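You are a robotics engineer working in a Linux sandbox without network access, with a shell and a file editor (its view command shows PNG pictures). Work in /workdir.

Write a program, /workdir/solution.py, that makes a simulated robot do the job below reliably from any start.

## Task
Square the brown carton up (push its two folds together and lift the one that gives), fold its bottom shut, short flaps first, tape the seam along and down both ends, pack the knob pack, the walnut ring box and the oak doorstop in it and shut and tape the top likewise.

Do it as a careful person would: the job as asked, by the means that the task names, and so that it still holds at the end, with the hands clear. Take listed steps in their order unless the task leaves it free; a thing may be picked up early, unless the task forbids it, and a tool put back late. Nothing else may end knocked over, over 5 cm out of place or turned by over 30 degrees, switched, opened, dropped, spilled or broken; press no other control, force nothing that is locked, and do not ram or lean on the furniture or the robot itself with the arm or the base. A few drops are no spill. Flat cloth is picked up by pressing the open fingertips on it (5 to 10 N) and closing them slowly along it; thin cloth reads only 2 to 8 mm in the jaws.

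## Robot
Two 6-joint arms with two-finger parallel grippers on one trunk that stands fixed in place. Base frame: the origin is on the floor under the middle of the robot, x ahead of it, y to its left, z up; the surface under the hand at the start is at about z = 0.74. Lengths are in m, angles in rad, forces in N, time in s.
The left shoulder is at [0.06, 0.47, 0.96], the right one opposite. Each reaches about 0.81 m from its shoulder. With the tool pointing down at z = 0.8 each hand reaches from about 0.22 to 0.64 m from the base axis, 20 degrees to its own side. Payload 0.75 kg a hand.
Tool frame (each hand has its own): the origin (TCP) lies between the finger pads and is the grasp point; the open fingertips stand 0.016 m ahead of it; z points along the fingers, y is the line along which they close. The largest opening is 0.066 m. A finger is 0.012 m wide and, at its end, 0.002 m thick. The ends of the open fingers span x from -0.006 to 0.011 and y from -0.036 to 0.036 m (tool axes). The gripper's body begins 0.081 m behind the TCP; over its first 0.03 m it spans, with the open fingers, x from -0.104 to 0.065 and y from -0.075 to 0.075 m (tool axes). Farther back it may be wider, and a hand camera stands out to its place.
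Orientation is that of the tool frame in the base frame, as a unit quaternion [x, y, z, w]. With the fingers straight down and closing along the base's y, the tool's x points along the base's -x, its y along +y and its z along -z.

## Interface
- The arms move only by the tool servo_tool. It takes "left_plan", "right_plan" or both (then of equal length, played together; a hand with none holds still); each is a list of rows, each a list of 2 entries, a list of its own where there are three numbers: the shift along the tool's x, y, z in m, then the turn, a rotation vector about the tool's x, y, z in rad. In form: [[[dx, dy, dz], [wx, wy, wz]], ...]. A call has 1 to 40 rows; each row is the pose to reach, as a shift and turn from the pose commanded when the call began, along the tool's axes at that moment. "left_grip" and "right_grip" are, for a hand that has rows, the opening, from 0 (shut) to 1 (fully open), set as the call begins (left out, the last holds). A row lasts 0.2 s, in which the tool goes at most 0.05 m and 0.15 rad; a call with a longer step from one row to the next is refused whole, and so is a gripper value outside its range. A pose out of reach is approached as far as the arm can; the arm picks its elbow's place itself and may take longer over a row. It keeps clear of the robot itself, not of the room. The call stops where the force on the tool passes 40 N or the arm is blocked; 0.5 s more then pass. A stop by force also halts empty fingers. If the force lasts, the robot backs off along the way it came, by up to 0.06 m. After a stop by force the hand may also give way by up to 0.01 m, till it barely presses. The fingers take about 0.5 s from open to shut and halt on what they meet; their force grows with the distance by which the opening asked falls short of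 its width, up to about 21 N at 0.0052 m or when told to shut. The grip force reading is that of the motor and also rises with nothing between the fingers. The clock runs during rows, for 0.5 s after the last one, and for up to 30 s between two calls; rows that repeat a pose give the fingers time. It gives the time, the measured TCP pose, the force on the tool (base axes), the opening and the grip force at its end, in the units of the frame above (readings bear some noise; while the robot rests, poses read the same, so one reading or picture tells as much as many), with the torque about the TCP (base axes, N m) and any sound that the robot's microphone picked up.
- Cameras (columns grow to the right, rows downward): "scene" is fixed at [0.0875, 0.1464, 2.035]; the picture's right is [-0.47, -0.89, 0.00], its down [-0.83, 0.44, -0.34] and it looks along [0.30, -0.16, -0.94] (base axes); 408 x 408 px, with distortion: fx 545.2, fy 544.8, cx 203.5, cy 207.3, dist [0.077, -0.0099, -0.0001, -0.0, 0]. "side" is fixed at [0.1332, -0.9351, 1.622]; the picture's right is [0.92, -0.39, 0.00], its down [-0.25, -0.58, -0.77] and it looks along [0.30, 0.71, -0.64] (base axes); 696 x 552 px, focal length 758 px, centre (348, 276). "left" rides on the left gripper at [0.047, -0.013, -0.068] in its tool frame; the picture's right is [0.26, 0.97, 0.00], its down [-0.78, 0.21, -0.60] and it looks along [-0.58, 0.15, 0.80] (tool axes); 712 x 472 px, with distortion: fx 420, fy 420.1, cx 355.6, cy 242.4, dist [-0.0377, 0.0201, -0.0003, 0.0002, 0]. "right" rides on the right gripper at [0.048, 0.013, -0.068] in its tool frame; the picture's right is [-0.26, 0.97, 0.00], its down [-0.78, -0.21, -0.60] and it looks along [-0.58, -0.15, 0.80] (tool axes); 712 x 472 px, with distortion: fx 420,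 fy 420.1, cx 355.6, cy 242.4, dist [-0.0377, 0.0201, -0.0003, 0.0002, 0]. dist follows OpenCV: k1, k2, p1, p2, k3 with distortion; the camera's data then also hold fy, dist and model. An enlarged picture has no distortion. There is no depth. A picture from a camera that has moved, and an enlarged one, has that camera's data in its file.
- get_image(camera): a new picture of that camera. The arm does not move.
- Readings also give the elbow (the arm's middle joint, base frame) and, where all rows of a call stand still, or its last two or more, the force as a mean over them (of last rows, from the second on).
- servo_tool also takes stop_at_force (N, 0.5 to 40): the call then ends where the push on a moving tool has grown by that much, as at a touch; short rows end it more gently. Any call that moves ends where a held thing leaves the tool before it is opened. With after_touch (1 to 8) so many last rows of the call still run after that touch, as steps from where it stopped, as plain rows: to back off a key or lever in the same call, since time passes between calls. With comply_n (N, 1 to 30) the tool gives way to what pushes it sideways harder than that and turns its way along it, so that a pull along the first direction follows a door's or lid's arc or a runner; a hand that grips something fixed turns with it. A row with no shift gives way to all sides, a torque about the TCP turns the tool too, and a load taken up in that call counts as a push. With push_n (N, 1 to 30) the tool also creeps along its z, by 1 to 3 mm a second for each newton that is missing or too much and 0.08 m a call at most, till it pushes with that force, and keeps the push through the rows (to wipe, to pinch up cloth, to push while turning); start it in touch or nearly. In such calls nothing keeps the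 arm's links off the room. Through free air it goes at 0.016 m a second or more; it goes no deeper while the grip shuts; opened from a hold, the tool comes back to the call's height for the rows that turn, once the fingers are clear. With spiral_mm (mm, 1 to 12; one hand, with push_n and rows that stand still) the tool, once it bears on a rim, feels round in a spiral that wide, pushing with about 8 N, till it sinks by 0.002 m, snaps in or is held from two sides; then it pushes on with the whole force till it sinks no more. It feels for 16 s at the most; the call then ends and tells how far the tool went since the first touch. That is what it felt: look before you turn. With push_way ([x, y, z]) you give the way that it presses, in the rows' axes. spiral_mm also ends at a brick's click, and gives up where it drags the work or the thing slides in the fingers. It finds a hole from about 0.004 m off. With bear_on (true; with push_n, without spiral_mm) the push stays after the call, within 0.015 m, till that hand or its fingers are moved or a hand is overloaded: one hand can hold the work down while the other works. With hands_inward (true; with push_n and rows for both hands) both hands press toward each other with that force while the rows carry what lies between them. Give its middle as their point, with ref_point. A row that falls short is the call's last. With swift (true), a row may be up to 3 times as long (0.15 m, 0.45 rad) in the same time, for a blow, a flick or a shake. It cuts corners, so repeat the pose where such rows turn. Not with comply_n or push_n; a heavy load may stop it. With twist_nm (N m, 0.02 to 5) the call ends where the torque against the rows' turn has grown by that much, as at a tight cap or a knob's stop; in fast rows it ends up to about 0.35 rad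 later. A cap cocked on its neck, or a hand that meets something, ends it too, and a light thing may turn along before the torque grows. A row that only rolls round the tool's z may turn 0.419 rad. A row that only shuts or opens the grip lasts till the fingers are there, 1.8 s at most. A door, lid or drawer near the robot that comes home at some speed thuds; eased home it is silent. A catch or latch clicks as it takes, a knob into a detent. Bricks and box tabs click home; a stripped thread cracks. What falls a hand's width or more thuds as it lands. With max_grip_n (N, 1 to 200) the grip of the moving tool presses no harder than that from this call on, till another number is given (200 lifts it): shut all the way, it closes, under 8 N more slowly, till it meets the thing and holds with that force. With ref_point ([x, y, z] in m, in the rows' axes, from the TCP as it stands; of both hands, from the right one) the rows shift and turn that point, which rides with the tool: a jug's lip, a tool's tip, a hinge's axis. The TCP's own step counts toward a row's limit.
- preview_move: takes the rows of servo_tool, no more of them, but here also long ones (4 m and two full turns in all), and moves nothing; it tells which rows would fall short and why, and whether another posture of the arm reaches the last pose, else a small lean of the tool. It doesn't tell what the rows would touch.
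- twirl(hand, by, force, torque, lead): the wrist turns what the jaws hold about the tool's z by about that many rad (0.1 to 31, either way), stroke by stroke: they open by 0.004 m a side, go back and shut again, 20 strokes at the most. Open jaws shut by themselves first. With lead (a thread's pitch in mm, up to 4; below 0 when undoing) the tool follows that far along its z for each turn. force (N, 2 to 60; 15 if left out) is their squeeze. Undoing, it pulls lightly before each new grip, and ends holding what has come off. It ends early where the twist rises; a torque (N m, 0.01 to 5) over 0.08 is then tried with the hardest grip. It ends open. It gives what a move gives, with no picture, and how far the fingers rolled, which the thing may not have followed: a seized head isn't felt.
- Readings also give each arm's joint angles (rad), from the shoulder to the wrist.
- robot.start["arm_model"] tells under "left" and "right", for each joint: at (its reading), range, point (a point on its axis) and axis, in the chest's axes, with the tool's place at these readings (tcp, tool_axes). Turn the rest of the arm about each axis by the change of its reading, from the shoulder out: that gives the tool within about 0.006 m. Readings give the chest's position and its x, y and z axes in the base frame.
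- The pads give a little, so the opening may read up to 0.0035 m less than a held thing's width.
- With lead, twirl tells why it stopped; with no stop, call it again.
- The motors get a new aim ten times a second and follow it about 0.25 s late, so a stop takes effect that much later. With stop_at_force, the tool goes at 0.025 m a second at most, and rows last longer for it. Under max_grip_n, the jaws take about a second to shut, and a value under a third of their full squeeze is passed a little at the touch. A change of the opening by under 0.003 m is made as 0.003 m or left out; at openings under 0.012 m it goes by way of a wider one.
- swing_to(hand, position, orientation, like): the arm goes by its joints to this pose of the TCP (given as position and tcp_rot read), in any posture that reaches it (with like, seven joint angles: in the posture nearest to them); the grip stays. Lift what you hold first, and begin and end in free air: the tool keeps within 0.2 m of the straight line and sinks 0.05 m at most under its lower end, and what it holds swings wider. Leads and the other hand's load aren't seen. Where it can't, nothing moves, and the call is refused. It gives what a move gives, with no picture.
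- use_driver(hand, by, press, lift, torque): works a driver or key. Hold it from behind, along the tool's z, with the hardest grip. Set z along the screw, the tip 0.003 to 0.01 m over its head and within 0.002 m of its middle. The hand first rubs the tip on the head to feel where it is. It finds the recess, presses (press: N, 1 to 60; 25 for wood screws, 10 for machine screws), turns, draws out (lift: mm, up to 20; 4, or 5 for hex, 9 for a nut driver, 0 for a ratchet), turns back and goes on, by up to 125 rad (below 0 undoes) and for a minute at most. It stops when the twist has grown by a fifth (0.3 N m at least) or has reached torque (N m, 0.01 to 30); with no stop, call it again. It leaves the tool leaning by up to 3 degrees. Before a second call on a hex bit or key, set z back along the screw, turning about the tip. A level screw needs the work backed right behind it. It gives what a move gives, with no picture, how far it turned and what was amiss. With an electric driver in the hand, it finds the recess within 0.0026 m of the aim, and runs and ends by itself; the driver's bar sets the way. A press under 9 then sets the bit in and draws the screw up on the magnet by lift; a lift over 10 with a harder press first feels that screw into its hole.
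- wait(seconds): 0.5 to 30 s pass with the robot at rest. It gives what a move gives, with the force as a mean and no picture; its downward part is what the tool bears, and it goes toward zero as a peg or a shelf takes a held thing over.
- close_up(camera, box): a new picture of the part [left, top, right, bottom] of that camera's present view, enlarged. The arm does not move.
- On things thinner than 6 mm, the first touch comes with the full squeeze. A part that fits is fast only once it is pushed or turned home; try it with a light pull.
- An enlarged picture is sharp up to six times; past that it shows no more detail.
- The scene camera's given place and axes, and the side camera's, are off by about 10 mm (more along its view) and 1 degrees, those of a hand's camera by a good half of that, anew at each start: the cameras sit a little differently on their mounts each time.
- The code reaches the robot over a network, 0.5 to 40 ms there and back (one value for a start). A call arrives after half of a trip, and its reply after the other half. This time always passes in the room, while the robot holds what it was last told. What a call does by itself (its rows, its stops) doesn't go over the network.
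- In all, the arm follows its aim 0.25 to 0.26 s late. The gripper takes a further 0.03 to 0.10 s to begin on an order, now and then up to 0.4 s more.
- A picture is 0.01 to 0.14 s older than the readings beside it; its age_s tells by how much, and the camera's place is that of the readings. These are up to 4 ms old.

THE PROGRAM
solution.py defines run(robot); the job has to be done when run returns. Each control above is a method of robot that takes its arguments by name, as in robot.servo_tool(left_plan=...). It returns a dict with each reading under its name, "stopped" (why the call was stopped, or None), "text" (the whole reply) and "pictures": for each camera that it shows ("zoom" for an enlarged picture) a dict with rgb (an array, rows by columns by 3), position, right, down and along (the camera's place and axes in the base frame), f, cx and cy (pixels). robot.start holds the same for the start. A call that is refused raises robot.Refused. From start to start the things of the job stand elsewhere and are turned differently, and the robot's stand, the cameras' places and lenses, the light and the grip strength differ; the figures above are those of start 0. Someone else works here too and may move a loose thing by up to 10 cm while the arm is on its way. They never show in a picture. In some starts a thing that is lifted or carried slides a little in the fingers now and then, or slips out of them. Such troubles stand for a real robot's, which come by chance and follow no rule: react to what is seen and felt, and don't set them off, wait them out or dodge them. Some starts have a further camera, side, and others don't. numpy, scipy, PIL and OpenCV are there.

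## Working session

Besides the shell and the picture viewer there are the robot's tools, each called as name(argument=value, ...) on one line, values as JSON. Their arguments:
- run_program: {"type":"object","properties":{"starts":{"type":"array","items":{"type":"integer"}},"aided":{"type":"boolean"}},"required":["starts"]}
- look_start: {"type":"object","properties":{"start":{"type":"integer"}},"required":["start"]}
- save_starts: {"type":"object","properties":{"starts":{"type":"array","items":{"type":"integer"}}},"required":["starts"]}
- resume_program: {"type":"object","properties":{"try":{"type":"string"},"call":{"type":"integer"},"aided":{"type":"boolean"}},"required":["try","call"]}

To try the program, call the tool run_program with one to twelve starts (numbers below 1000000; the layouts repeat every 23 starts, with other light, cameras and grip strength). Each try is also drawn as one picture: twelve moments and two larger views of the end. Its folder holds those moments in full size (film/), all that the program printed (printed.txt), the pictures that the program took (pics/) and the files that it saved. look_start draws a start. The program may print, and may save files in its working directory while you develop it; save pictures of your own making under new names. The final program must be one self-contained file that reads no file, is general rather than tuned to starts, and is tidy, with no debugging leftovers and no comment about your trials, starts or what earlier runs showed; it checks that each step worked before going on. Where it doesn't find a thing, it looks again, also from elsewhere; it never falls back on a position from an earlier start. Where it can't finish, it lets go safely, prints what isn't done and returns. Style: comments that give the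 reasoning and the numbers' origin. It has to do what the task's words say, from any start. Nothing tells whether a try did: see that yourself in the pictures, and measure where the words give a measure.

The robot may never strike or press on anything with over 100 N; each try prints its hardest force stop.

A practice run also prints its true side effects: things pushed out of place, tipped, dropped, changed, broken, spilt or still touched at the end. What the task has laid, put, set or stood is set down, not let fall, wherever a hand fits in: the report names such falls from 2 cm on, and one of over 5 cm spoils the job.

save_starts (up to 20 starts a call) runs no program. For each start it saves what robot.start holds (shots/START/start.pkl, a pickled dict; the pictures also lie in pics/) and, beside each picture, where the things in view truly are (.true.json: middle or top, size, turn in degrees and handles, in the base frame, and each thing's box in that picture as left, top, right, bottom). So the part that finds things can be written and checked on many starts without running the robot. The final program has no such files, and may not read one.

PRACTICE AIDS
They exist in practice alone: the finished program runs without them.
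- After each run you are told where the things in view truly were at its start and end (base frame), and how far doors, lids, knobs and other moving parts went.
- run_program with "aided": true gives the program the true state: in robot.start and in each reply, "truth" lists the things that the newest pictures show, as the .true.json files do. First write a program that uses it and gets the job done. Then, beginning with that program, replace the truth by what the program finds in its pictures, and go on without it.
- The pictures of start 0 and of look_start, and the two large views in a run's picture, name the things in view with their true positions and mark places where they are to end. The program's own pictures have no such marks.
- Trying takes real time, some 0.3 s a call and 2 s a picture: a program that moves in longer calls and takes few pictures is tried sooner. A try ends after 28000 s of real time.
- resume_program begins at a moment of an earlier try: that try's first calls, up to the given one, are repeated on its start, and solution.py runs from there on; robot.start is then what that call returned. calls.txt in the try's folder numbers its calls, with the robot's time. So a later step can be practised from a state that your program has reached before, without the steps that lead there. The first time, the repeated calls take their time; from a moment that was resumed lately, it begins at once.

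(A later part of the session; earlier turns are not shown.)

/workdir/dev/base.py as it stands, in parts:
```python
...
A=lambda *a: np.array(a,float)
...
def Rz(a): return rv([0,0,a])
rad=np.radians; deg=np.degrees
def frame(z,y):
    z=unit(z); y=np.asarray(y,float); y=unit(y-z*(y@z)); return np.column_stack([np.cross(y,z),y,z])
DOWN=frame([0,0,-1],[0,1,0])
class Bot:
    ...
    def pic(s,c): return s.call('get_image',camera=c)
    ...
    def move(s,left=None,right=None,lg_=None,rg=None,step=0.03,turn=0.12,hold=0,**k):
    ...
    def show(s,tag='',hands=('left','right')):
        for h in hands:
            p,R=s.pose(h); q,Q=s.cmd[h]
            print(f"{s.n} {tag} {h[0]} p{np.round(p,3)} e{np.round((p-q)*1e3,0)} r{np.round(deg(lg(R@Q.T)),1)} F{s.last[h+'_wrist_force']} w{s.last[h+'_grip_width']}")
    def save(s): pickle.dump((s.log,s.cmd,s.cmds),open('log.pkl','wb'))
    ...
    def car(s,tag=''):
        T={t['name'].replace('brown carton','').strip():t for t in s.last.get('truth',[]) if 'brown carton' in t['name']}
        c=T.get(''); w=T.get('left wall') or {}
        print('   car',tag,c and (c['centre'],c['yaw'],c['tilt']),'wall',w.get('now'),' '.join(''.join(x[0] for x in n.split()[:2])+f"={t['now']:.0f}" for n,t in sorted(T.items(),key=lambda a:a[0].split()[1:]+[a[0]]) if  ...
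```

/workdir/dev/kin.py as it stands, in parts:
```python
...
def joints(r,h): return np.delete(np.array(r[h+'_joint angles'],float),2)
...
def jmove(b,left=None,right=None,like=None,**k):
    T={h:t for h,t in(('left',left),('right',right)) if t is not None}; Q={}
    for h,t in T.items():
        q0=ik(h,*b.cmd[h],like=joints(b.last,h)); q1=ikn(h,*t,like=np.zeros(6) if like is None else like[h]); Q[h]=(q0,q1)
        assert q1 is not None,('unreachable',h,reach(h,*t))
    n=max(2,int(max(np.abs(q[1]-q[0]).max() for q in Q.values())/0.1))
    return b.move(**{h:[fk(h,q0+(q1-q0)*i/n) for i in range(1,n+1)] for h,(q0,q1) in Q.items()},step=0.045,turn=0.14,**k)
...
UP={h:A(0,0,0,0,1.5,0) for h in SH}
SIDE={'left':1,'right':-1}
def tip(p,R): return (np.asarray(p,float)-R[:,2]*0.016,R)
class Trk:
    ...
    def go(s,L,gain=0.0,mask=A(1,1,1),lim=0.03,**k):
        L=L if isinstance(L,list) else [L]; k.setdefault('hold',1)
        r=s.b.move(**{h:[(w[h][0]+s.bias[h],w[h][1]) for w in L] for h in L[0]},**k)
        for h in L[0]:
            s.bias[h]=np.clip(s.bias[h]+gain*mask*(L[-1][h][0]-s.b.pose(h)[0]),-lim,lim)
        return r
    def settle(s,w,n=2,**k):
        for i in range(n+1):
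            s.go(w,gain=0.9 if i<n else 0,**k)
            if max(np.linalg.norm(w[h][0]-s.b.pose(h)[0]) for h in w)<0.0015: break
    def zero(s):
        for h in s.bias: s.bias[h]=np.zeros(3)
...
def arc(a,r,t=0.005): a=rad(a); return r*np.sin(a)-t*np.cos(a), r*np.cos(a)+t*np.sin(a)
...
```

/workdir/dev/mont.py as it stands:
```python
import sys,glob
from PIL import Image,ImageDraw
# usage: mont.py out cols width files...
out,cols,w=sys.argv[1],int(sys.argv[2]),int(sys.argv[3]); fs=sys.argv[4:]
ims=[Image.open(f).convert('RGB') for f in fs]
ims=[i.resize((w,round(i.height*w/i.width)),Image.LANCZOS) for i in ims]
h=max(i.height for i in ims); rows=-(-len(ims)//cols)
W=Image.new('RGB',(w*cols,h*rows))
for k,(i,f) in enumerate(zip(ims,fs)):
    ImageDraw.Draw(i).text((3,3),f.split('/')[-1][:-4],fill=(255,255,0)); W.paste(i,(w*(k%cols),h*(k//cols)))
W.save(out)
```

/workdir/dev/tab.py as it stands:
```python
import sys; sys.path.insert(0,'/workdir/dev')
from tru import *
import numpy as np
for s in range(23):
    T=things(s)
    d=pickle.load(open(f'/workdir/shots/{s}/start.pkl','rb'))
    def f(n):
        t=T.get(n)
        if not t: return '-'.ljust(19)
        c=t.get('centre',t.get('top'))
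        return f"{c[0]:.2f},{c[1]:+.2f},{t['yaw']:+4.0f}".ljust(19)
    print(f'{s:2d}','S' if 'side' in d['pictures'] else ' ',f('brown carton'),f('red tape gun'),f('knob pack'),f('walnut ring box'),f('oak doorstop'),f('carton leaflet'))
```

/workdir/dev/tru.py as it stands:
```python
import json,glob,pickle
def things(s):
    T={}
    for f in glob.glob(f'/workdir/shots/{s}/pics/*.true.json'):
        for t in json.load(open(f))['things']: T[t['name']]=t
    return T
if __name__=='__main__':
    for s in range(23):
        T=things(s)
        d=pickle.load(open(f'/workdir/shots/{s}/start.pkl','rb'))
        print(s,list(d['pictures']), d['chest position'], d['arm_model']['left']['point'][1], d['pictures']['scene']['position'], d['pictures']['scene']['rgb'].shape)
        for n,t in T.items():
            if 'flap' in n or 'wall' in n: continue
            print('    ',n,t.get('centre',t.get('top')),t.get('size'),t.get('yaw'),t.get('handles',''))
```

```bash
cd /workdir; ls; ls dev runs
```

```text
dev
pics
runs
shots
solution.py
start0
dev:
base.py
cam.py
e1.py
e10.py
e11.py
e12.py
e13.py
e14.py
e15.py
e16.py
e17.py
e18.py
e19.py
e2.py
e20.py
e21.py
e22.py
e23.py
e24.py
e3.py
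e4.py
e5.py
e6.py
e7.py
e8.py
e9.py
fitk.py
kin.py
lastm.sh
m.png
m1.png
mk.sh
mont.py
t1.py
t2.py
tab.py
tru.py
txt.py

runs:
003_start0
004_start0
005_start0
006_start0
007_start0
008_start0
009_start0
010_start0
011_start0
012_start13
013_start13
014_start13
015_start13
016_start13
017_start13
018_start13
019_start13
020_start13
021_start13
022_start13
023_start13
024_start13
025_start13
026_start13
027_start13
028_start13
029_start13
030_start13
031_start13
032_start13
033_start13
034_start13
035_start13
036_start13
037_start13
```

```bash
cd /workdir; cat dev/base.py; cat dev/kin.py; cat dev/mk.sh dev/lastm.sh
```

```text
import numpy as np, cv2, pickle, json
from scipy.spatial.transform import Rotation as Rot
np.set_printoptions(precision=4, suppress=True, linewidth=200)
START=0
A=lambda *a: np.array(a,float)
def unit(v): v=np.asarray(v,float); return v/np.linalg.norm(v)
def rv(v): return Rot.from_rotvec(v).as_matrix()
def lg(R): return Rot.from_matrix(R).as_rotvec()
def Rz(a): return rv([0,0,a])
rad=np.radians; deg=np.degrees
def frame(z,y):
    z=unit(z); y=np.asarray(y,float); y=unit(y-z*(y@z)); return np.column_stack([np.cross(y,z),y,z])
DOWN=frame([0,0,-1],[0,1,0])
class Bot:
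    def __init__(s,robot,res=None):
        s.r=robot; s.cams=pickle.load(open(f"/workdir/shots/{START}/start.pkl","rb"))["pictures"]; s.last=robot.start; s.n=0; s.log=[]
        s.cmd={h:s.pose(h) for h in('left','right')}
        s.cmds={}
        if res:
            d=pickle.load(open(f'/workdir/runs/{res[0]}/log.pkl','rb')); s.n=res[1]
            if len(d)>2: s.cmds={k:v for k,v in d[2].items() if k<=s.n}; s.cmd=dict(s.cmds[max(s.cmds)])
            else: s.cmd=d[1]; s.cmds[s.n]=dict(s.cmd)
    def pose(s,h): return np.array(s.last[h+'_position'],float),Rot.from_quat(s.last[h+'_tcp_rot']).as_matrix()
    def call(s,name,**k):
        r=getattr(s.r,name)(**k); s.n+=1
        if 'left_position' in r: s.last=r
        s.log.append((name,k,{a:b for a,b in r.items() if a!='pictures'},{c:{a:b for a,b in p.items() if a!='rgb'} for c,p in r.get('pictures',{}).items()}))
        return r
    def pic(s,c): return s.call('get_image',camera=c)
    def zoom(s,c,box): return s.call('close_up',camera=c,box=[int(b) for b in box])
    def move(s,left=None,right=None,lg_=None,rg=None,step=0.03,turn=0.12,hold=0,**k):
        W={h:(w if isinstance(w,list) else [w]) for h,w in(('left',left),('right',right)) if w is not None}
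        n=max(len(w) for w in W.values()); P={h:[] for h in W}; cur=dict(s.cmd)
        for i in range(n):
            T={h:w[min(i,len(w)-1)] for h,w in W.items()}
            T={h:(np.asarray(t[0],float),cur[h][1] if t[1] is None else t[1]) for h,t in T.items()}
            m=max(1,*[int(np.ceil(max(np.linalg.norm(T[h][0]-cur[h][0])/step,np.linalg.norm(lg(cur[h][1].T@T[h][1]))/turn)-1e-6)) for h in W])
            for h in W:
                (p,R),(q,Q)=cur[h],T[h]; w=lg(R.T@Q)
                P[h]+=[(p+(q-p)*j/m,R@rv(w*j/m)) for j in range(1,m+1)]; cur[h]=T[h]
        for h in W: P[h]+=[P[h][-1]]*hold
        N=len(next(iter(P.values())))
        for a in range(0,N,40):
            kw=dict(k)
            for h in W:
                p,R=s.cmd[h]
                kw[h+'_plan']=[[list(map(float,R.T@(q-p))),list(map(float,lg(R.T@Q)))] for q,Q in P[h][a:a+40]]
            if lg_ is not None: kw['left_grip']=lg_
            if rg is not None: kw['right_grip']=rg
            r=s.call('servo_tool',**kw)
            for h in W: s.cmd[h]=P[h][min(a+40,N)-1]
            for key in r:
                if 'out of reach' in key: print('  REACH',key[:5],str(r[key])[:150]); s.cmd[key.split()[0]]=s.pose(key.split()[0])
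            if r['stopped']:
                print('  STOP',r['stopped'])
                for h in s.cmd: s.cmd[h]=s.pose(h)
                s.cmds[s.n]=dict(s.cmd); break
            s.cmds[s.n]=dict(s.cmd)
        return r
    def show(s,tag='',hands=('left','right')):
        for h in hands:
            p,R=s.pose(h); q,Q=s.cmd[h]
            print(f"{s.n} {tag} {h[0]} p{np.round(p,3)} e{np.round((p-q)*1e3,0)} r{np.round(deg(lg(R@Q.T)),1)} F{s.last[h+'_wrist_force']} w{s.last[h+'_grip_width']}")
    def save(s): pickle.dump((s.log,s.cmd,s.cmds),open('log.pkl','wb'))
    def goto(s,left=None,right=None,tol=0.002,it=3,**k):
        T={h:t for h,t in(('left',left),('right',right)) if t is not None}
        r=s.move(left=left,right=right,hold=1,**k)
        for i in range(it):
            W={}
            for h,(q,Q) in T.items():
                p,R=s.pose(h); e=q-p; w=lg(Q@R.T)
                if np.linalg.norm(e)>tol or np.linalg.norm(w)>0.015: W[h]=(s.cmd[h][0]+e,rv(w)@s.cmd[h][1])
            if not W or r['stopped']: break
            r=s.move(**W,hold=1)
        return r
    def T(s,name):
        for t in s.last.get('truth',[]):
            if t['name']==name: return t
    def gun(s,tag=''):
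        t=s.T('red tape gun')
        if t: print('   gun',tag,t['centre'],t['handles'][0],'yaw',t['yaw'],'tilt',t['tilt'],t['foot_top_z'],'tq',s.last['right_torque'],'w',s.last['right_grip_width'])
    def zoomat(s,cam,P,size):
        c=s.cams[cam]; Q=np.asarray(P)-c['position']; d=Q@c['along']
        u=c['cx']+c['f']*(Q@c['right'])/d; v=c['cy']+c['f']*(Q@c['down'])/d; H,W=c['rgb'].shape[:2]; r=c['f']*size/d/2
        rx=r*W/H
        u=np.clip(u,rx,W-rx); v=np.clip(v,r,H-r)
        return s.zoom(cam,[u-rx,v-r,u+rx,v+r])
    def car(s,tag=''):
        T={t['name'].replace('brown carton','').strip():t for t in s.last.get('truth',[]) if 'brown carton' in t['name']}
        c=T.get(''); w=T.get('left wall') or {}
        print('   car',tag,c and (c['centre'],c['yaw'],c['tilt']),'wall',w.get('now'),' '.join(''.join(x[0] for x in n.split()[:2])+f"={t['now']:.0f}" for n,t in sorted(T.items(),key=lambda a:a[0].split()[1:]+[a[0]]) if 'flap' in n))
SH={'left':A(0.06,0.47,0.96),'right':A(0.06,-0.47,0.96)}
SG={'left':-1,'right':1}
L1,L2,L3,BEND=0.3059,0.300,0.1997,0.1974
LIM=np.array([[-3.05,3.05],[-1.815,1.2217],[0.035,3.106],[-3.05,3.05],[-1.83,2.199],[-3.05,3.05]])
def Ry(a): return rv([0,a,0])
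def Rx(a): return rv([a,0,0])
TOOL0=np.array([[0,0,1],[0,1,0],[-1,0,0.]])
def fk(h,q,full=False):
    g=SG[h]; R=Rz(g*q[0]); e=SH[h]+R@Ry(q[1]+BEND)@A(0,0,L1)
    R=R@Ry(q[1]+q[2]-np.pi/2); w=e+R@A(L2,0,0)
    R=R@Rx(g*q[3])@Ry(q[4])@Rx(g*q[5])@TOOL0
    return (w+R[:,2]*L3,R,e,w) if full else (w+R[:,2]*L3,R)
def wrap(a): return (a+np.pi)%(2*np.pi)-np.pi
def ik(h,p,R,like=None):
    g=SG[h]; w=p-R[:,2]*L3-SH[h]; d=np.linalg.norm(w)
    if d>L1+L2-1e-4: return None
    az=np.arctan2(w[1],w[0]); el=np.arctan2(w[2],np.hypot(w[0],w[1]))
    a1=np.arccos((L1**2+d*d-L2**2)/(2*L1*d)); a2=np.arccos((L2**2+d*d-L1**2)/(2*L2*d))
    q1=np.pi/2-el-a1-BEND; pit=a2-el; q2=pit+np.pi/2-q1
    M=(Rz(az)@Ry(pit)).T@R@TOOL0.T
    b=np.arccos(np.clip(M[0,0],-1,1)); a=np.arctan2(M[1,0],-M[2,0]); c=np.arctan2(M[0,1],M[0,2])
    S=[A(g*az,q1,q2,g*a,b,g*c),A(g*az,q1,q2,g*wrap(a+np.pi),-b,g*wrap(c+np.pi))]
    like=np.zeros(6) if like is None else like
    for s in S:
        s[3]=like[3]+wrap(s[3]-like[3]); s[5]=like[5]+wrap(s[5]-like[5])
    return min(S,key=lambda s:abs(s[3]-like[3]))
def joints(r,h): return np.delete(np.array(r[h+'_joint angles'],float),2)
def reach(h,p,R): return np.linalg.norm(p-R[:,2]*L3-SH[h])
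def ikn(h,p,R,like):
    "both wrist branches, the one nearest to like (no wrapping past the limits)"
    a=ik(h,p,R)
    if a is None: return None
    b=a.copy(); b[3]=wrap(b[3]+np.pi); b[4]=-b[4]; b[5]=wrap(b[5]+np.pi)
    S=[s for s in(a,b) if np.all(s>LIM[:,0]) and np.all(s<LIM[:,1])]
    return min(S,key=lambda s:(s[4]*like[4]<0,np.abs(s-like).sum())) if S else None
def jmove(b,left=None,right=None,like=None,**k):
    T={h:t for h,t in(('left',left),('right',right)) if t is not None}; Q={}
    for h,t in T.items():
        q0=ik(h,*b.cmd[h],like=joints(b.last,h)); q1=ikn(h,*t,like=np.zeros(6) if like is None else like[h]); Q[h]=(q0,q1)
        assert q1 is not None,('unreachable',h,reach(h,*t))
    n=max(2,int(max(np.abs(q[1]-q[0]).max() for q in Q.values())/0.1))
    return b.move(**{h:[fk(h,q0+(q1-q0)*i/n) for i in range(1,n+1)] for h,(q0,q1) in Q.items()},step=0.045,turn=0.14,**k)
KJ=A(72,225,220,95,140,30)
def jac(h,q):
    p,R=fk(h,q); J=np.zeros((6,6))
    for i in range(6):
        d=q.copy(); d[i]+=1e-6; a,B=fk(h,d); J[:3,i]=(a-p)/1e-6; J[3:,i]=lg(B@R.T)/1e-6
    return J
def push(h,p,R,F):
    q=ik(h,p,R); J=jac(h,q); d=J@(J[:3].T@np.asarray(F,float)/KJ)
    return p+d[:3],rv(d[3:])@R
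UP={h:A(0,0,0,0,1.5,0) for h in SH}
SIDE={'left':1,'right':-1}
def tip(p,R): return (np.asarray(p,float)-R[:,2]*0.016,R)
class Trk:
    def __init__(s,b): s.b=b; s.bias={h:np.zeros(3) for h in SH}
    def go(s,L,gain=0.0,mask=A(1,1,1),lim=0.03,**k):
        L=L if isinstance(L,list) else [L]; k.setdefault('hold',1)
        r=s.b.move(**{h:[(w[h][0]+s.bias[h],w[h][1]) for w in L] for h in L[0]},**k)
        for h in L[0]:
            s.bias[h]=np.clip(s.bias[h]+gain*mask*(L[-1][h][0]-s.b.pose(h)[0]),-lim,lim)
        return r
    def settle(s,w,n=2,**k):
        for i in range(n+1):
            s.go(w,gain=0.9 if i<n else 0,**k)
            if max(np.linalg.norm(w[h][0]-s.b.pose(h)[0]) for h in w)<0.0015: break
    def zero(s):
        for h in s.bias: s.bias[h]=np.zeros(3)
def centre(b):
    l,r=b.T('brown carton left wall'),b.T('brown carton right wall')
    p,q=A(*l['centre']),A(*r['centre']); d=p-q
    return (p+q)/2,np.arctan2(-d[0],d[1])
def arc(a,r,t=0.005): a=rad(a); return r*np.sin(a)-t*np.cos(a), r*np.cos(a)+t*np.sin(a)
def short_flaps(b,C,yaw):
    T=Trk(b); Y=Rz(yaw)
    def hands(u,z,lean=25): return {h:tip(C+Y@A(0,s*(0.097-u),z-0.004),Y@Rx(-s*rad(lean))@DOWN) for h,s in SIDE.items()}
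    T.go(hands(-0.025,0.09),lg_=0,rg=0); T.settle(hands(-0.02,0.042),1)
    for A_ in ((0,15,30),(45,60,75),(90,105,120),(135,150),(155,)):
        T.go([hands(*arc(a,0.042),np.interp(a,[100,140],[25,10])) for a in A_],gain=0.8,step=0.008); b.car(A_[-1])
    b.show(); b.call('wait',seconds=10)
    T.go([hands(*arc(a,0.042),np.interp(a,[100,140],[25,10])) for a in (130,110,90)],step=0.012); T.zero(); T.go(hands(0.04,0.09)); b.car('rel')
def long_hands(C,Y,u,z,dy=0,lean=48,out=18):
    return {h:tip(C+Y@A(-s*(0.067-u),s*dy,z),Y@Ry(-s*rad(out))@frame([0,-s*np.sin(rad(lean)),-np.cos(rad(lean))],[s,0,0])) for h,s in SIDE.items()}
def long_flaps(b,C,yaw):
    T=Trk(b); Y=Rz(yaw)
    jmove(b,**long_hands(C,Y,-0.025,0.1,0.03),like=UP); T.settle(long_hands(C,Y,-0.02,0.048),1)
    for A_ in ((0,10,20),(30,40),(50,60),(70,80),(90,)):
        T.go([long_hands(C,Y,*arc(a,0.048,0.004)) for a in A_],gain=0.8,step=0.008); b.car(A_[-1])
    T.go(long_hands(C,Y,0.048,0)); b.car('dn'); b.show()
    return T
#!/bin/bash
cat /workdir/dev/base.py /workdir/dev/kin.py "$@" > /workdir/solution.py
#!/bin/bash
# usage: lastm.sh n cols width [pattern]
d=$(ls -d /workdir/runs/* | tail -1)
python3 /workdir/dev/mont.py /workdir/dev/m.png $2 $3 $(ls $d/pics/*${4}.png | grep -v /000_ | tail -$1)
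```

```bash
cd /workdir; cat dev/e24.py; cat dev/e20.py; cat dev/e15.py; tail -30 runs/037_start13/calls.txt | cut -c1-150; cat runs/037_start13/printed.txt | tail -40
```

```text
START=13
def run(robot):
    b=Bot(robot,('032_start13',50))
    b.pic('side')
    mv=lambda d,**k:b.move(**{h:(b.cmd[h][0]+d,None) for h in SH},**k)
    mv(A(0.035,0.01,0),step=0.01); mv(A(0,0,-0.023),step=0.006,hold=1)
    mv(A(0,0,0),lg_=0.5,rg=0.5,hold=2)
    b.move(**{h:(b.cmd[h][0]+A(0,0,0.06),Ry(rad(-28))@b.cmd[h][1]) for h in SH}); b.car()
    b.pic('side'); C,yaw=centre(b); C[2]=0.902; print(C,deg(yaw))
    short_flaps(b,C,yaw)
    C,yaw=centre(b); C[2]=0.902; print(C,deg(yaw))
    long_flaps(b,C,yaw)
    b.pic('side')
    b.save()
START=13
def run(robot):
    b=Bot(robot,('023_start13',38))
    b.pic('side')
    C=A(0.385,-0.089,0.808); E=A(0.345,-0.06,0.853)
    def hands(C,phi,back=0,sp=0):
        out={}
        for h,s in(('left',1),('right',-1)):
            Q=Ry(phi); S=Rz(-s*sp); R=Q@S@Ry(rad(-62))@DOWN
            out[h]=(C+Q@(A(-0.048,s*0.096,0)+S@A(-0.038-back,0,0.004)),R)
        return out
    b.move(right=(b.cmd['right'][0]+A(0,-0.04,0.08),None))
    jmove(b,right=(A(0.25,-0.1,0.95),DOWN),rg=1); b.move(right=[(A(0.25,-0.1,0.875),None),(A(0.345,-0.1,0.875),None),(A(0.32,-0.1,0.96),None)],step=0.015); b.car()
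    c=b.T('brown carton'); C=A(c['centre'][0],c['centre'][1]-0.007,0.808)
    UP={h:A(0,0,0,0,1.5,0) for h in b.cmd}
    jmove(b,**hands(C+A(0,0,0.17),0,0.03),lg_=0.6,rg=0.6,like=UP); print(joints(b.last,'left'),joints(b.last,'right'))
    b.move(**hands(C+A(0,0,0.07),0,0.06))
    b.goto(**hands(C+A(0,0,0.02),0,0.05),it=1); b.show('pre'); b.car()
    off={h:b.cmd[h][0]-hands(C+A(0,0,0.02),0,0.05)[h][0] for h in b.cmd}
    def mv(L,**k): return b.move(**{h:[(w[h][0]+off[h],w[h][1]) for w in L] for h in b.cmd},**k)
    mv([hands(C,0)],step=0.015,hold=1); b.show('in'); b.car()
    mv([hands(C,0)],lg_=0,rg=0,hold=3); b.show('shut'); b.car(); b.pic('side')
    L=[]
    for p in range(0,91,5):
        f=p/90; c=C+(E-C)*f; c[2]=0.74+0.113*np.sin(rad(p))+0.068*np.cos(rad(p))+0.025
        L.append(hands(c,rad(p),0,rad(15)*f))
    mv(L,hold=1); b.show('turned'); b.car(); b.pic('side')
    mv([hands(E,rad(90),0,rad(15))],step=0.006,hold=1); b.show('down'); b.car()
    mv([hands(E,rad(90),0,0.05)],step=0.006,hold=1)
    mv([hands(E,rad(90),0,0.05)],lg_=0.5,rg=0.5,hold=2)
    b.move(**{h:(b.cmd[h][0]+A(0,s*0.0,0.05),Ry(rad(-28))@b.cmd[h][1]) for h,s in(('left',1),('right',-1))}); b.car()
    b.pic('side')
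    b.save()
START=13
def run(robot):
    b=Bot(robot,('022_start13',32))
    b.pic('side')
    b.move(left=(b.pose('left')[0]+A(0,0.08,0.08),None)); b.car()
    b.move(left=(A(0.35,0.2,1.0),None)); b.car()
    p=b.pose('right')[0]; t0=rad(b.T('brown carton left wall')['now']); r=0.1265
    H=p-r*A(0,-np.cos(t0),np.sin(t0))
    for top in (140,155):
        for th in range(125,top+1,15):
            q=H+r*A(0,-np.cos(rad(th)),np.sin(rad(th)))+A(0,0,-0.005)
            b.move(right=(q,None),step=0.008,hold=1); b.show(f'{th}',['right']); b.car()
        b.move(right=[(H+r*A(0,-np.cos(rad(th)),np.sin(rad(th)))+A(0,-0.004*(top-th)/30,0),None) for th in range(top,64,-5)],step=0.008,hold=2); b.car('rel')
        if top==140: b.move(right=[(H+r*A(0,-np.cos(rad(th)),np.sin(rad(th)))+A(0,0,-0.003),None) for th in range(70,120,5)],step=0.008); b.car('again')
    b.pic('side')
    b.save()
48 74.3 s servo_tool
49 74.4 s get_image
50 78.9 s servo_tool
51 79.0 s get_image
52 80.3 s servo_tool
53 81.9 s servo_tool
54 83.2 s servo_tool
55 84.8 s servo_tool
56 84.9 s get_image
57 86.2 s servo_tool
58 87.4 s servo_tool
59 88.3 s servo_tool
60 90.3 s servo_tool
61 92.4 s servo_tool
62 94.5 s servo_tool
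63 96.2 s servo_tool
64 97.3 s servo_tool
65 107.9 s wait
66 109.8 s servo_tool
67 111.4 s servo_tool
68 115.3 s servo_tool
69 116.7 s servo_tool
70 117.6 s servo_tool
71 119.5 s servo_tool
72 121.3 s servo_tool
73 123.2 s servo_tool
74 125.0 s servo_tool
75 126.3 s servo_tool
76 127.3 s servo_tool
77 127.3 s get_image
   car  ([0.313, -0.045, 0.854], -89.0, 90) wall 87.4 bb=1 fb=0 lb=-2 rb=-2 bt=0 ft=1 lt=0 rt=-0
[ 0.3805 -0.0465  0.902 ] 0.8905362533605721
   car 30 ([0.319, -0.044, 0.854], -89.0, 90) wall 87.4 bb=1 fb=0 lb=13 rb=13 bt=3 ft=0 lt=0 rt=-0
   car 75 ([0.32, -0.045, 0.854], -89.0, 90) wall 87.6 bb=1 fb=0 lb=70 rb=71 bt=3 ft=0 lt=0 rt=-0
   car 120 ([0.315, -0.045, 0.854], -89.0, 90) wall 87.5 bb=1 fb=0 lb=110 rb=110 bt=-0 ft=4 lt=0 rt=-0
   car 150 ([0.312, -0.045, 0.854], -89.0, 90) wall 87.1 bb=1 fb=-3 lb=137 rb=135 bt=-0 ft=4 lt=0 rt=-0
   car 155 ([0.313, -0.045, 0.854], -89.0, 90) wall 87.0 bb=1 fb=-3 lb=146 rb=146 bt=-0 ft=4 lt=0 rt=-0
64  l p[0.373 0.022 0.876] e[ -5. -12.   6.] r[-1.2 -0.7 -0.5] F[4.1, -9.7, 5.6] w0.0
64  r p[ 0.378 -0.116  0.877] e[-4. 12.  6.] r[ 1.3 -0.2  0.6] F[1.6, 5.7, 6.0] w0.0
   car rel ([0.315, -0.043, 0.854], -88.0, 90) wall 87.0 bb=1 fb=-2 lb=90 rb=92 bt=1 ft=1 lt=0 rt=-0
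[ 0.3815 -0.0445  0.902 ] 1.4840146756621075
   car 20 ([0.313, -0.042, 0.854], -98.0, 90) wall 92.8 bb=9 fb=9 lb=88 rb=88 bt=0 ft=1 lt=0 rt=-0
   car 40 ([0.311, -0.045, 0.854], -99.0, 89) wall 92.5 bb=13 fb=26 lb=88 rb=88 bt=0 ft=2 lt=0 rt=-0
   car 60 ([0.248, -0.005, 0.854], -106.0, 90) wall 89.0 bb=0 fb=36 lb=88 rb=88 bt=0 ft=1 lt=0 rt=-0
   car 80 ([0.249, -0.007, 0.854], -106.0, 90) wall 89.1 bb=-0 fb=46 lb=88 rb=88 bt=1 ft=0 lt=0 rt=-0
   car 90 ([0.249, -0.007, 0.854], -106.0, 90) wall 89.1 bb=-0 fb=56 lb=88 rb=87 bt=1 ft=1 lt=0 rt=-0
   car dn ([0.249, -0.007, 0.854], -106.0, 90) wall 89.1 bb=-0 fb=58 lb=88 rb=87 bt=0 ft=1 lt=0 rt=-0
76  l p[ 0.366 -0.032  0.918] e[15.  2. 20.] r[-1.8 -1.8  1.2] F[2.6, 0.8, 10.6] w0.0
76  r p[ 0.404 -0.055  0.914] e[0. 3. 6.] r[ 0.4 -0.6  0.1] F[1.4, 0.4, 1.4] w0.0
```

View /workdir/start0/pics/000_side.png

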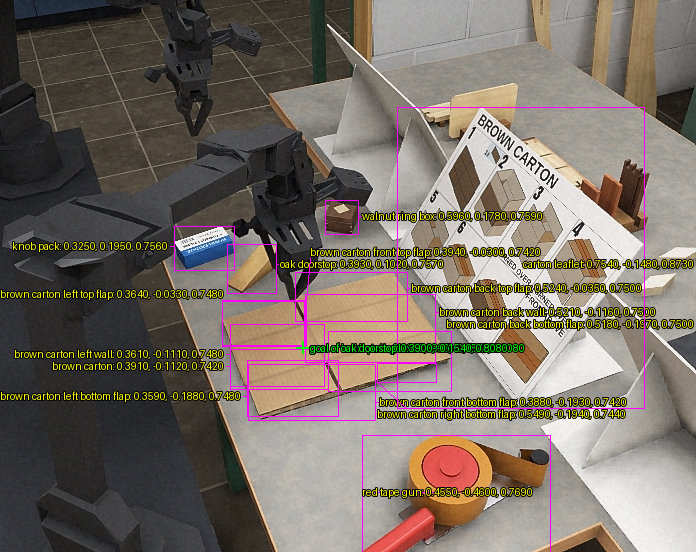

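```bash
cd /workdir; python3 dev/tab.py; ls runs/037_start13 runs/037_start13/film
```

```text
 0 S 0.39,-0.11,  -2     0.46,-0.46, +14     0.33,+0.20,-173     0.60,+0.18,-127     0.39,+0.10, +30     0.75,-0.15, -90    
 1 S 0.46,-0.09,-110     -                   0.57,+0.14, +24     0.36,+0.08, +71     0.40,+0.20,-154     -                  
 2 S 0.35,-0.09, -94     -                   0.53,+0.06,  +8     0.40,+0.08, -30     0.36,+0.20,+122     -                  
 3 S 0.50,-0.12,-101     0.47,-0.42,  +6     0.50,+0.04, -12     0.31,+0.14, -36     0.47,+0.19,+162     -                  
 4 S 0.47,-0.10,-105     0.46,-0.46, +14     0.43,+0.09,+160     0.31,-0.01, -89     0.51,+0.17,  +7     0.75,-0.16, -92    
 5 S 0.41,-0.12,-118     0.42,-0.41, +10     0.56,+0.19,-176     0.39,+0.21, -65     0.45,+0.09, +39     0.73,-0.16, -93    
 6 S 0.32,-0.14,-101     0.41,-0.54, +15     0.52,-0.07, -52     0.36,+0.03,+142     0.49,+0.10,-169     0.71,-0.25, -90    
 7 S 0.39,-0.14, -90     -                   0.46,+0.03,+169     0.33,+0.15,  -8     0.48,+0.12,-165     -                  
 8 S 0.35,-0.22, -78     0.43,-0.50, +10     0.55,-0.03, -77     0.55,+0.09,-135     0.37,+0.05,+115     0.70,-0.26, -89    
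 9 S -                   0.47,-0.54, +11     0.42,-0.04, +14     0.40,+0.05, -91     0.50,+0.09,+129     -                  
10 S 0.46,-0.19, -74     0.46,-0.49,  +5     0.52,+0.02,+136     0.33,-0.01,  +9     0.46,+0.12,+167     0.74,-0.21, -90    
11 S 0.41,-0.07, -68     -                   0.60,+0.12, -99     0.35,+0.15,+140     0.47,+0.14,  -4     -                  
12 S 0.41,-0.15, -78     -                   0.49,+0.05,+176     0.55,+0.13, -49     0.34,+0.13,+179     -                  
13 S 0.39,-0.09, -90     0.43,-0.46, +10     0.55,+0.01, +97     0.39,+0.18, +20     0.47,+0.12, +88     0.72,-0.15, -90    
14 S 0.42,-0.13, -81     0.50,-0.44, +15     0.61,+0.05, -90     0.37,+0.04, -61     0.47,+0.19,+178     0.82,-0.15, -90    
15 S 0.47,-0.12,-103     0.47,-0.44, +18     0.57,+0.12, +60     0.32,+0.05,  +0     0.48,+0.12, -94     -                  
16 S 0.39,-0.19, -90     -                   0.43,-0.01, -11     0.33,-0.05, +31     0.31,+0.07, +31     -                  
17 S 0.41,-0.17, -92     0.47,-0.48,  +1     0.59,-0.14,+108     0.31,+0.08,+121     0.50,+0.01,-101     0.75,-0.25, -89    
18 S 0.34,-0.10, -21     0.42,-0.37,  +3     0.43,+0.05,+142     0.32,+0.13, +68     0.47,+0.22, -31     0.71,-0.09, -87    
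19 S 0.47,-0.13,-105     -                   0.50,+0.05,-122     0.59,+0.17,+112     0.45,+0.17,  -4     -                  
20 S 0.44,-0.14, -90     -                   0.61,-0.05,+121     0.32,+0.12, +63     0.55,+0.15,+141     -                  
21 S 0.36,-0.20,-110     -                   0.38,-0.03, +15     0.32,+0.09, -55     0.51,+0.03,-110     -                  
22 S 0.39,-0.12, -98     -                   0.55,+0.02,  +0     0.58,+0.19,-159     0.37,+0.10, -85     -                  
runs/037_start13:
calls.txt
film
film.png
log.pkl
pics
printed.txt
solution.py

runs/037_start13/film:
00_41s.png
01_48s.png
02_56s.png
03_68s.png
04_73s.png
05_79s.png
06_90s.png
07_96s.png
08_108s.png
09_115s.png
10_123s.png
11_127s.png
```

```bash
cd /workdir; cat dev/mont.py; python3 dev/mont.py dev/m.png 2 640 runs/037_start13/film/09_115s.png runs/037_start13/film/10_123s.png; cat dev/e6.py dev/e7.py | head -80
```

```text
import sys,glob
from PIL import Image,ImageDraw
# usage: mont.py out cols width files...
out,cols,w=sys.argv[1],int(sys.argv[2]),int(sys.argv[3]); fs=sys.argv[4:]
ims=[Image.open(f).convert('RGB') for f in fs]
ims=[i.resize((w,round(i.height*w/i.width)),Image.LANCZOS) for i in ims]
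h=max(i.height for i in ims); rows=-(-len(ims)//cols)
W=Image.new('RGB',(w*cols,h*rows))
for k,(i,f) in enumerate(zip(ims,fs)):
    ImageDraw.Draw(i).text((3,3),f.split('/')[-1][:-4],fill=(255,255,0)); W.paste(i,(w*(k%cols),h*(k//cols)))
W.save(out)
def run(robot):
    b=Bot(robot)
    b.move(right=(A(0.25,-0.35,1.05),DOWN))
    for box in([105,75,175,145],[165,50,235,120],[205,30,275,100],[110,120,180,190],[165,90,235,160],[205,70,275,140]):
        b.zoom('scene',box)
START=13
def run(robot):
    b=Bot(robot)
    c=A(0.39,-0.09,0.74); t=rad(45)
    RL=frame([0,-np.sin(t),-np.cos(t)],[1,0,0]); RR=frame([0,np.sin(t),-np.cos(t)],[-1,0,0])
    tip=lambda p,R:(p-R[:,2]*0.016,R)
    print(RL,RR)
    l=c+A(0,0.095,0); r=c+A(0,-0.225,0)
    print(ik('left',*tip(l,RL)),ik('right',*tip(r,RR)))
    b.move(left=tip(l+A(0,0.02,0.12),RL),right=tip(r+A(0,-0.02,0.12),RR),lg_=0,rg=0)
    b.goto(left=tip(l+A(0,0.02,0.03),RL),right=tip(r+A(0,-0.02,0.03),RR)); b.show('pre')
    b.pic('side')
    for i in range(4):
        b.move(left=(b.cmd['left'][0]+A(0,0,-0.009),None),right=(b.cmd['right'][0]+A(0,0,-0.009),None),step=0.005,hold=1); b.show('dn')
    b.pic('side'); b.pic('left'); b.pic('right')
    b.save()
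```

View /workdir/dev/m.png

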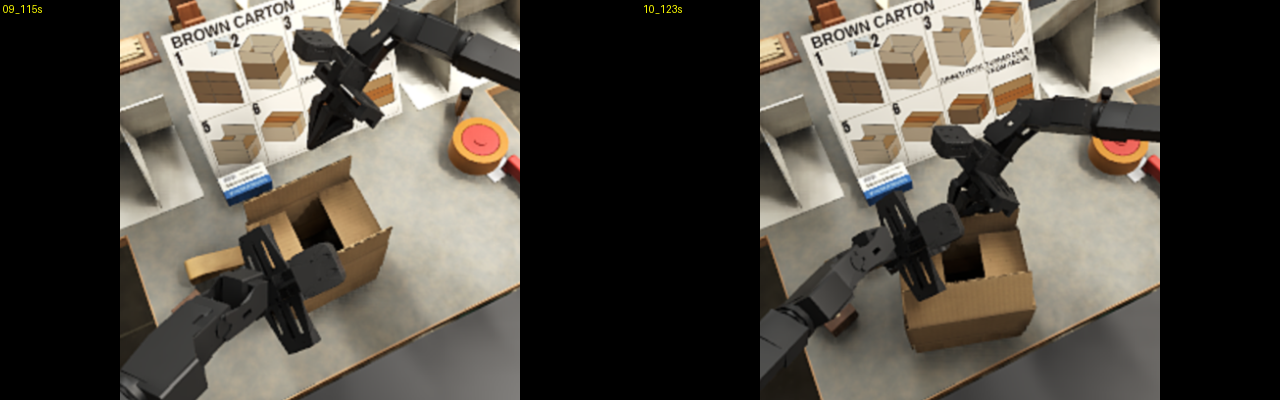

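```bash
cd /workdir
cat >> dev/kin.py <<'E'
def centre(b):
    l,r=b.T('brown carton left wall'),b.T('brown carton right wall')
    p,q=A(*l['centre']),A(*r['centre']); d=p-q
    return (p+q)/2,np.arctan2(-d[0],d[1])
def lean_in(s,l,flip=1): return frame([0,-s*np.sin(rad(l)),-np.cos(rad(l))],[-s*flip,0,0])
E
cat > dev/e25.py <<'E'
START=13
def run(robot):
    b=Bot(robot,('037_start13',67))
    b.pic('side'); C,yaw=centre(b); C[2]=0.902; print(C,deg(yaw))
    b.move(left=(A(0.33,0.2,1.05),DOWN),right=(b.cmd['right'][0]+A(0,0,0.03),None),rg=0.6)
    E=A(0.39,-0.10,0.902)
    def pin(C,yaw,z): return (C+Rz(yaw)@A(-0.067,0,z),Rz(yaw-np.pi/2)@DOWN)
    T=Trk(b); T.settle({'right':pin(C,yaw,0.1)},1); T.go({'right':pin(C,yaw,0.04)},gain=0.8); T.go({'right':pin(C,yaw,0.04)},rg=0,hold=3); b.show('pinch'); b.car()
    T.go([{'right':pin(C+(E-C)*f,yaw+(np.pi/2-yaw)*f,0.042)} for f in np.linspace(0,1,16)[1:]],gain=0.8); b.car()
    T.go({'right':pin(E,np.pi/2,0.042)},rg=0.5,hold=2); T.zero(); T.go({'right':pin(E,np.pi/2,0.12)}); b.pic('side'); b.car()
    C,yaw=centre(b); C[2]=0.902; print(C,deg(yaw)); Y=Rz(yaw-np.pi/2)
    def hands(u,z,lean=45): return {h:tip(C+Y@A(0,s*(0.067-u),z),Y@lean_in(s,lean)) for h,s in SIDE.items()}
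    jmove(b,**hands(-0.04,0.11),like=UP,lg_=1,rg=1); print(joints(b.last,'left'),joints(b.last,'right'))
    T.settle(hands(-0.025,0.046),1); b.show('pre'); b.car()
    for A_ in ((0,10,20),(30,40),(50,60),(70,80),(90,)):
        T.go([hands(*arc(a,0.046,0.007)) for a in A_],gain=0.8,step=0.008); b.car(A_[-1])
    T.go(hands(0.046,0.002)); b.car('dn'); b.show(); print(T.bias)
    b.pic('side')
    b.save()
E
dev/mk.sh dev/e25.py
```

```text
(no output)
```

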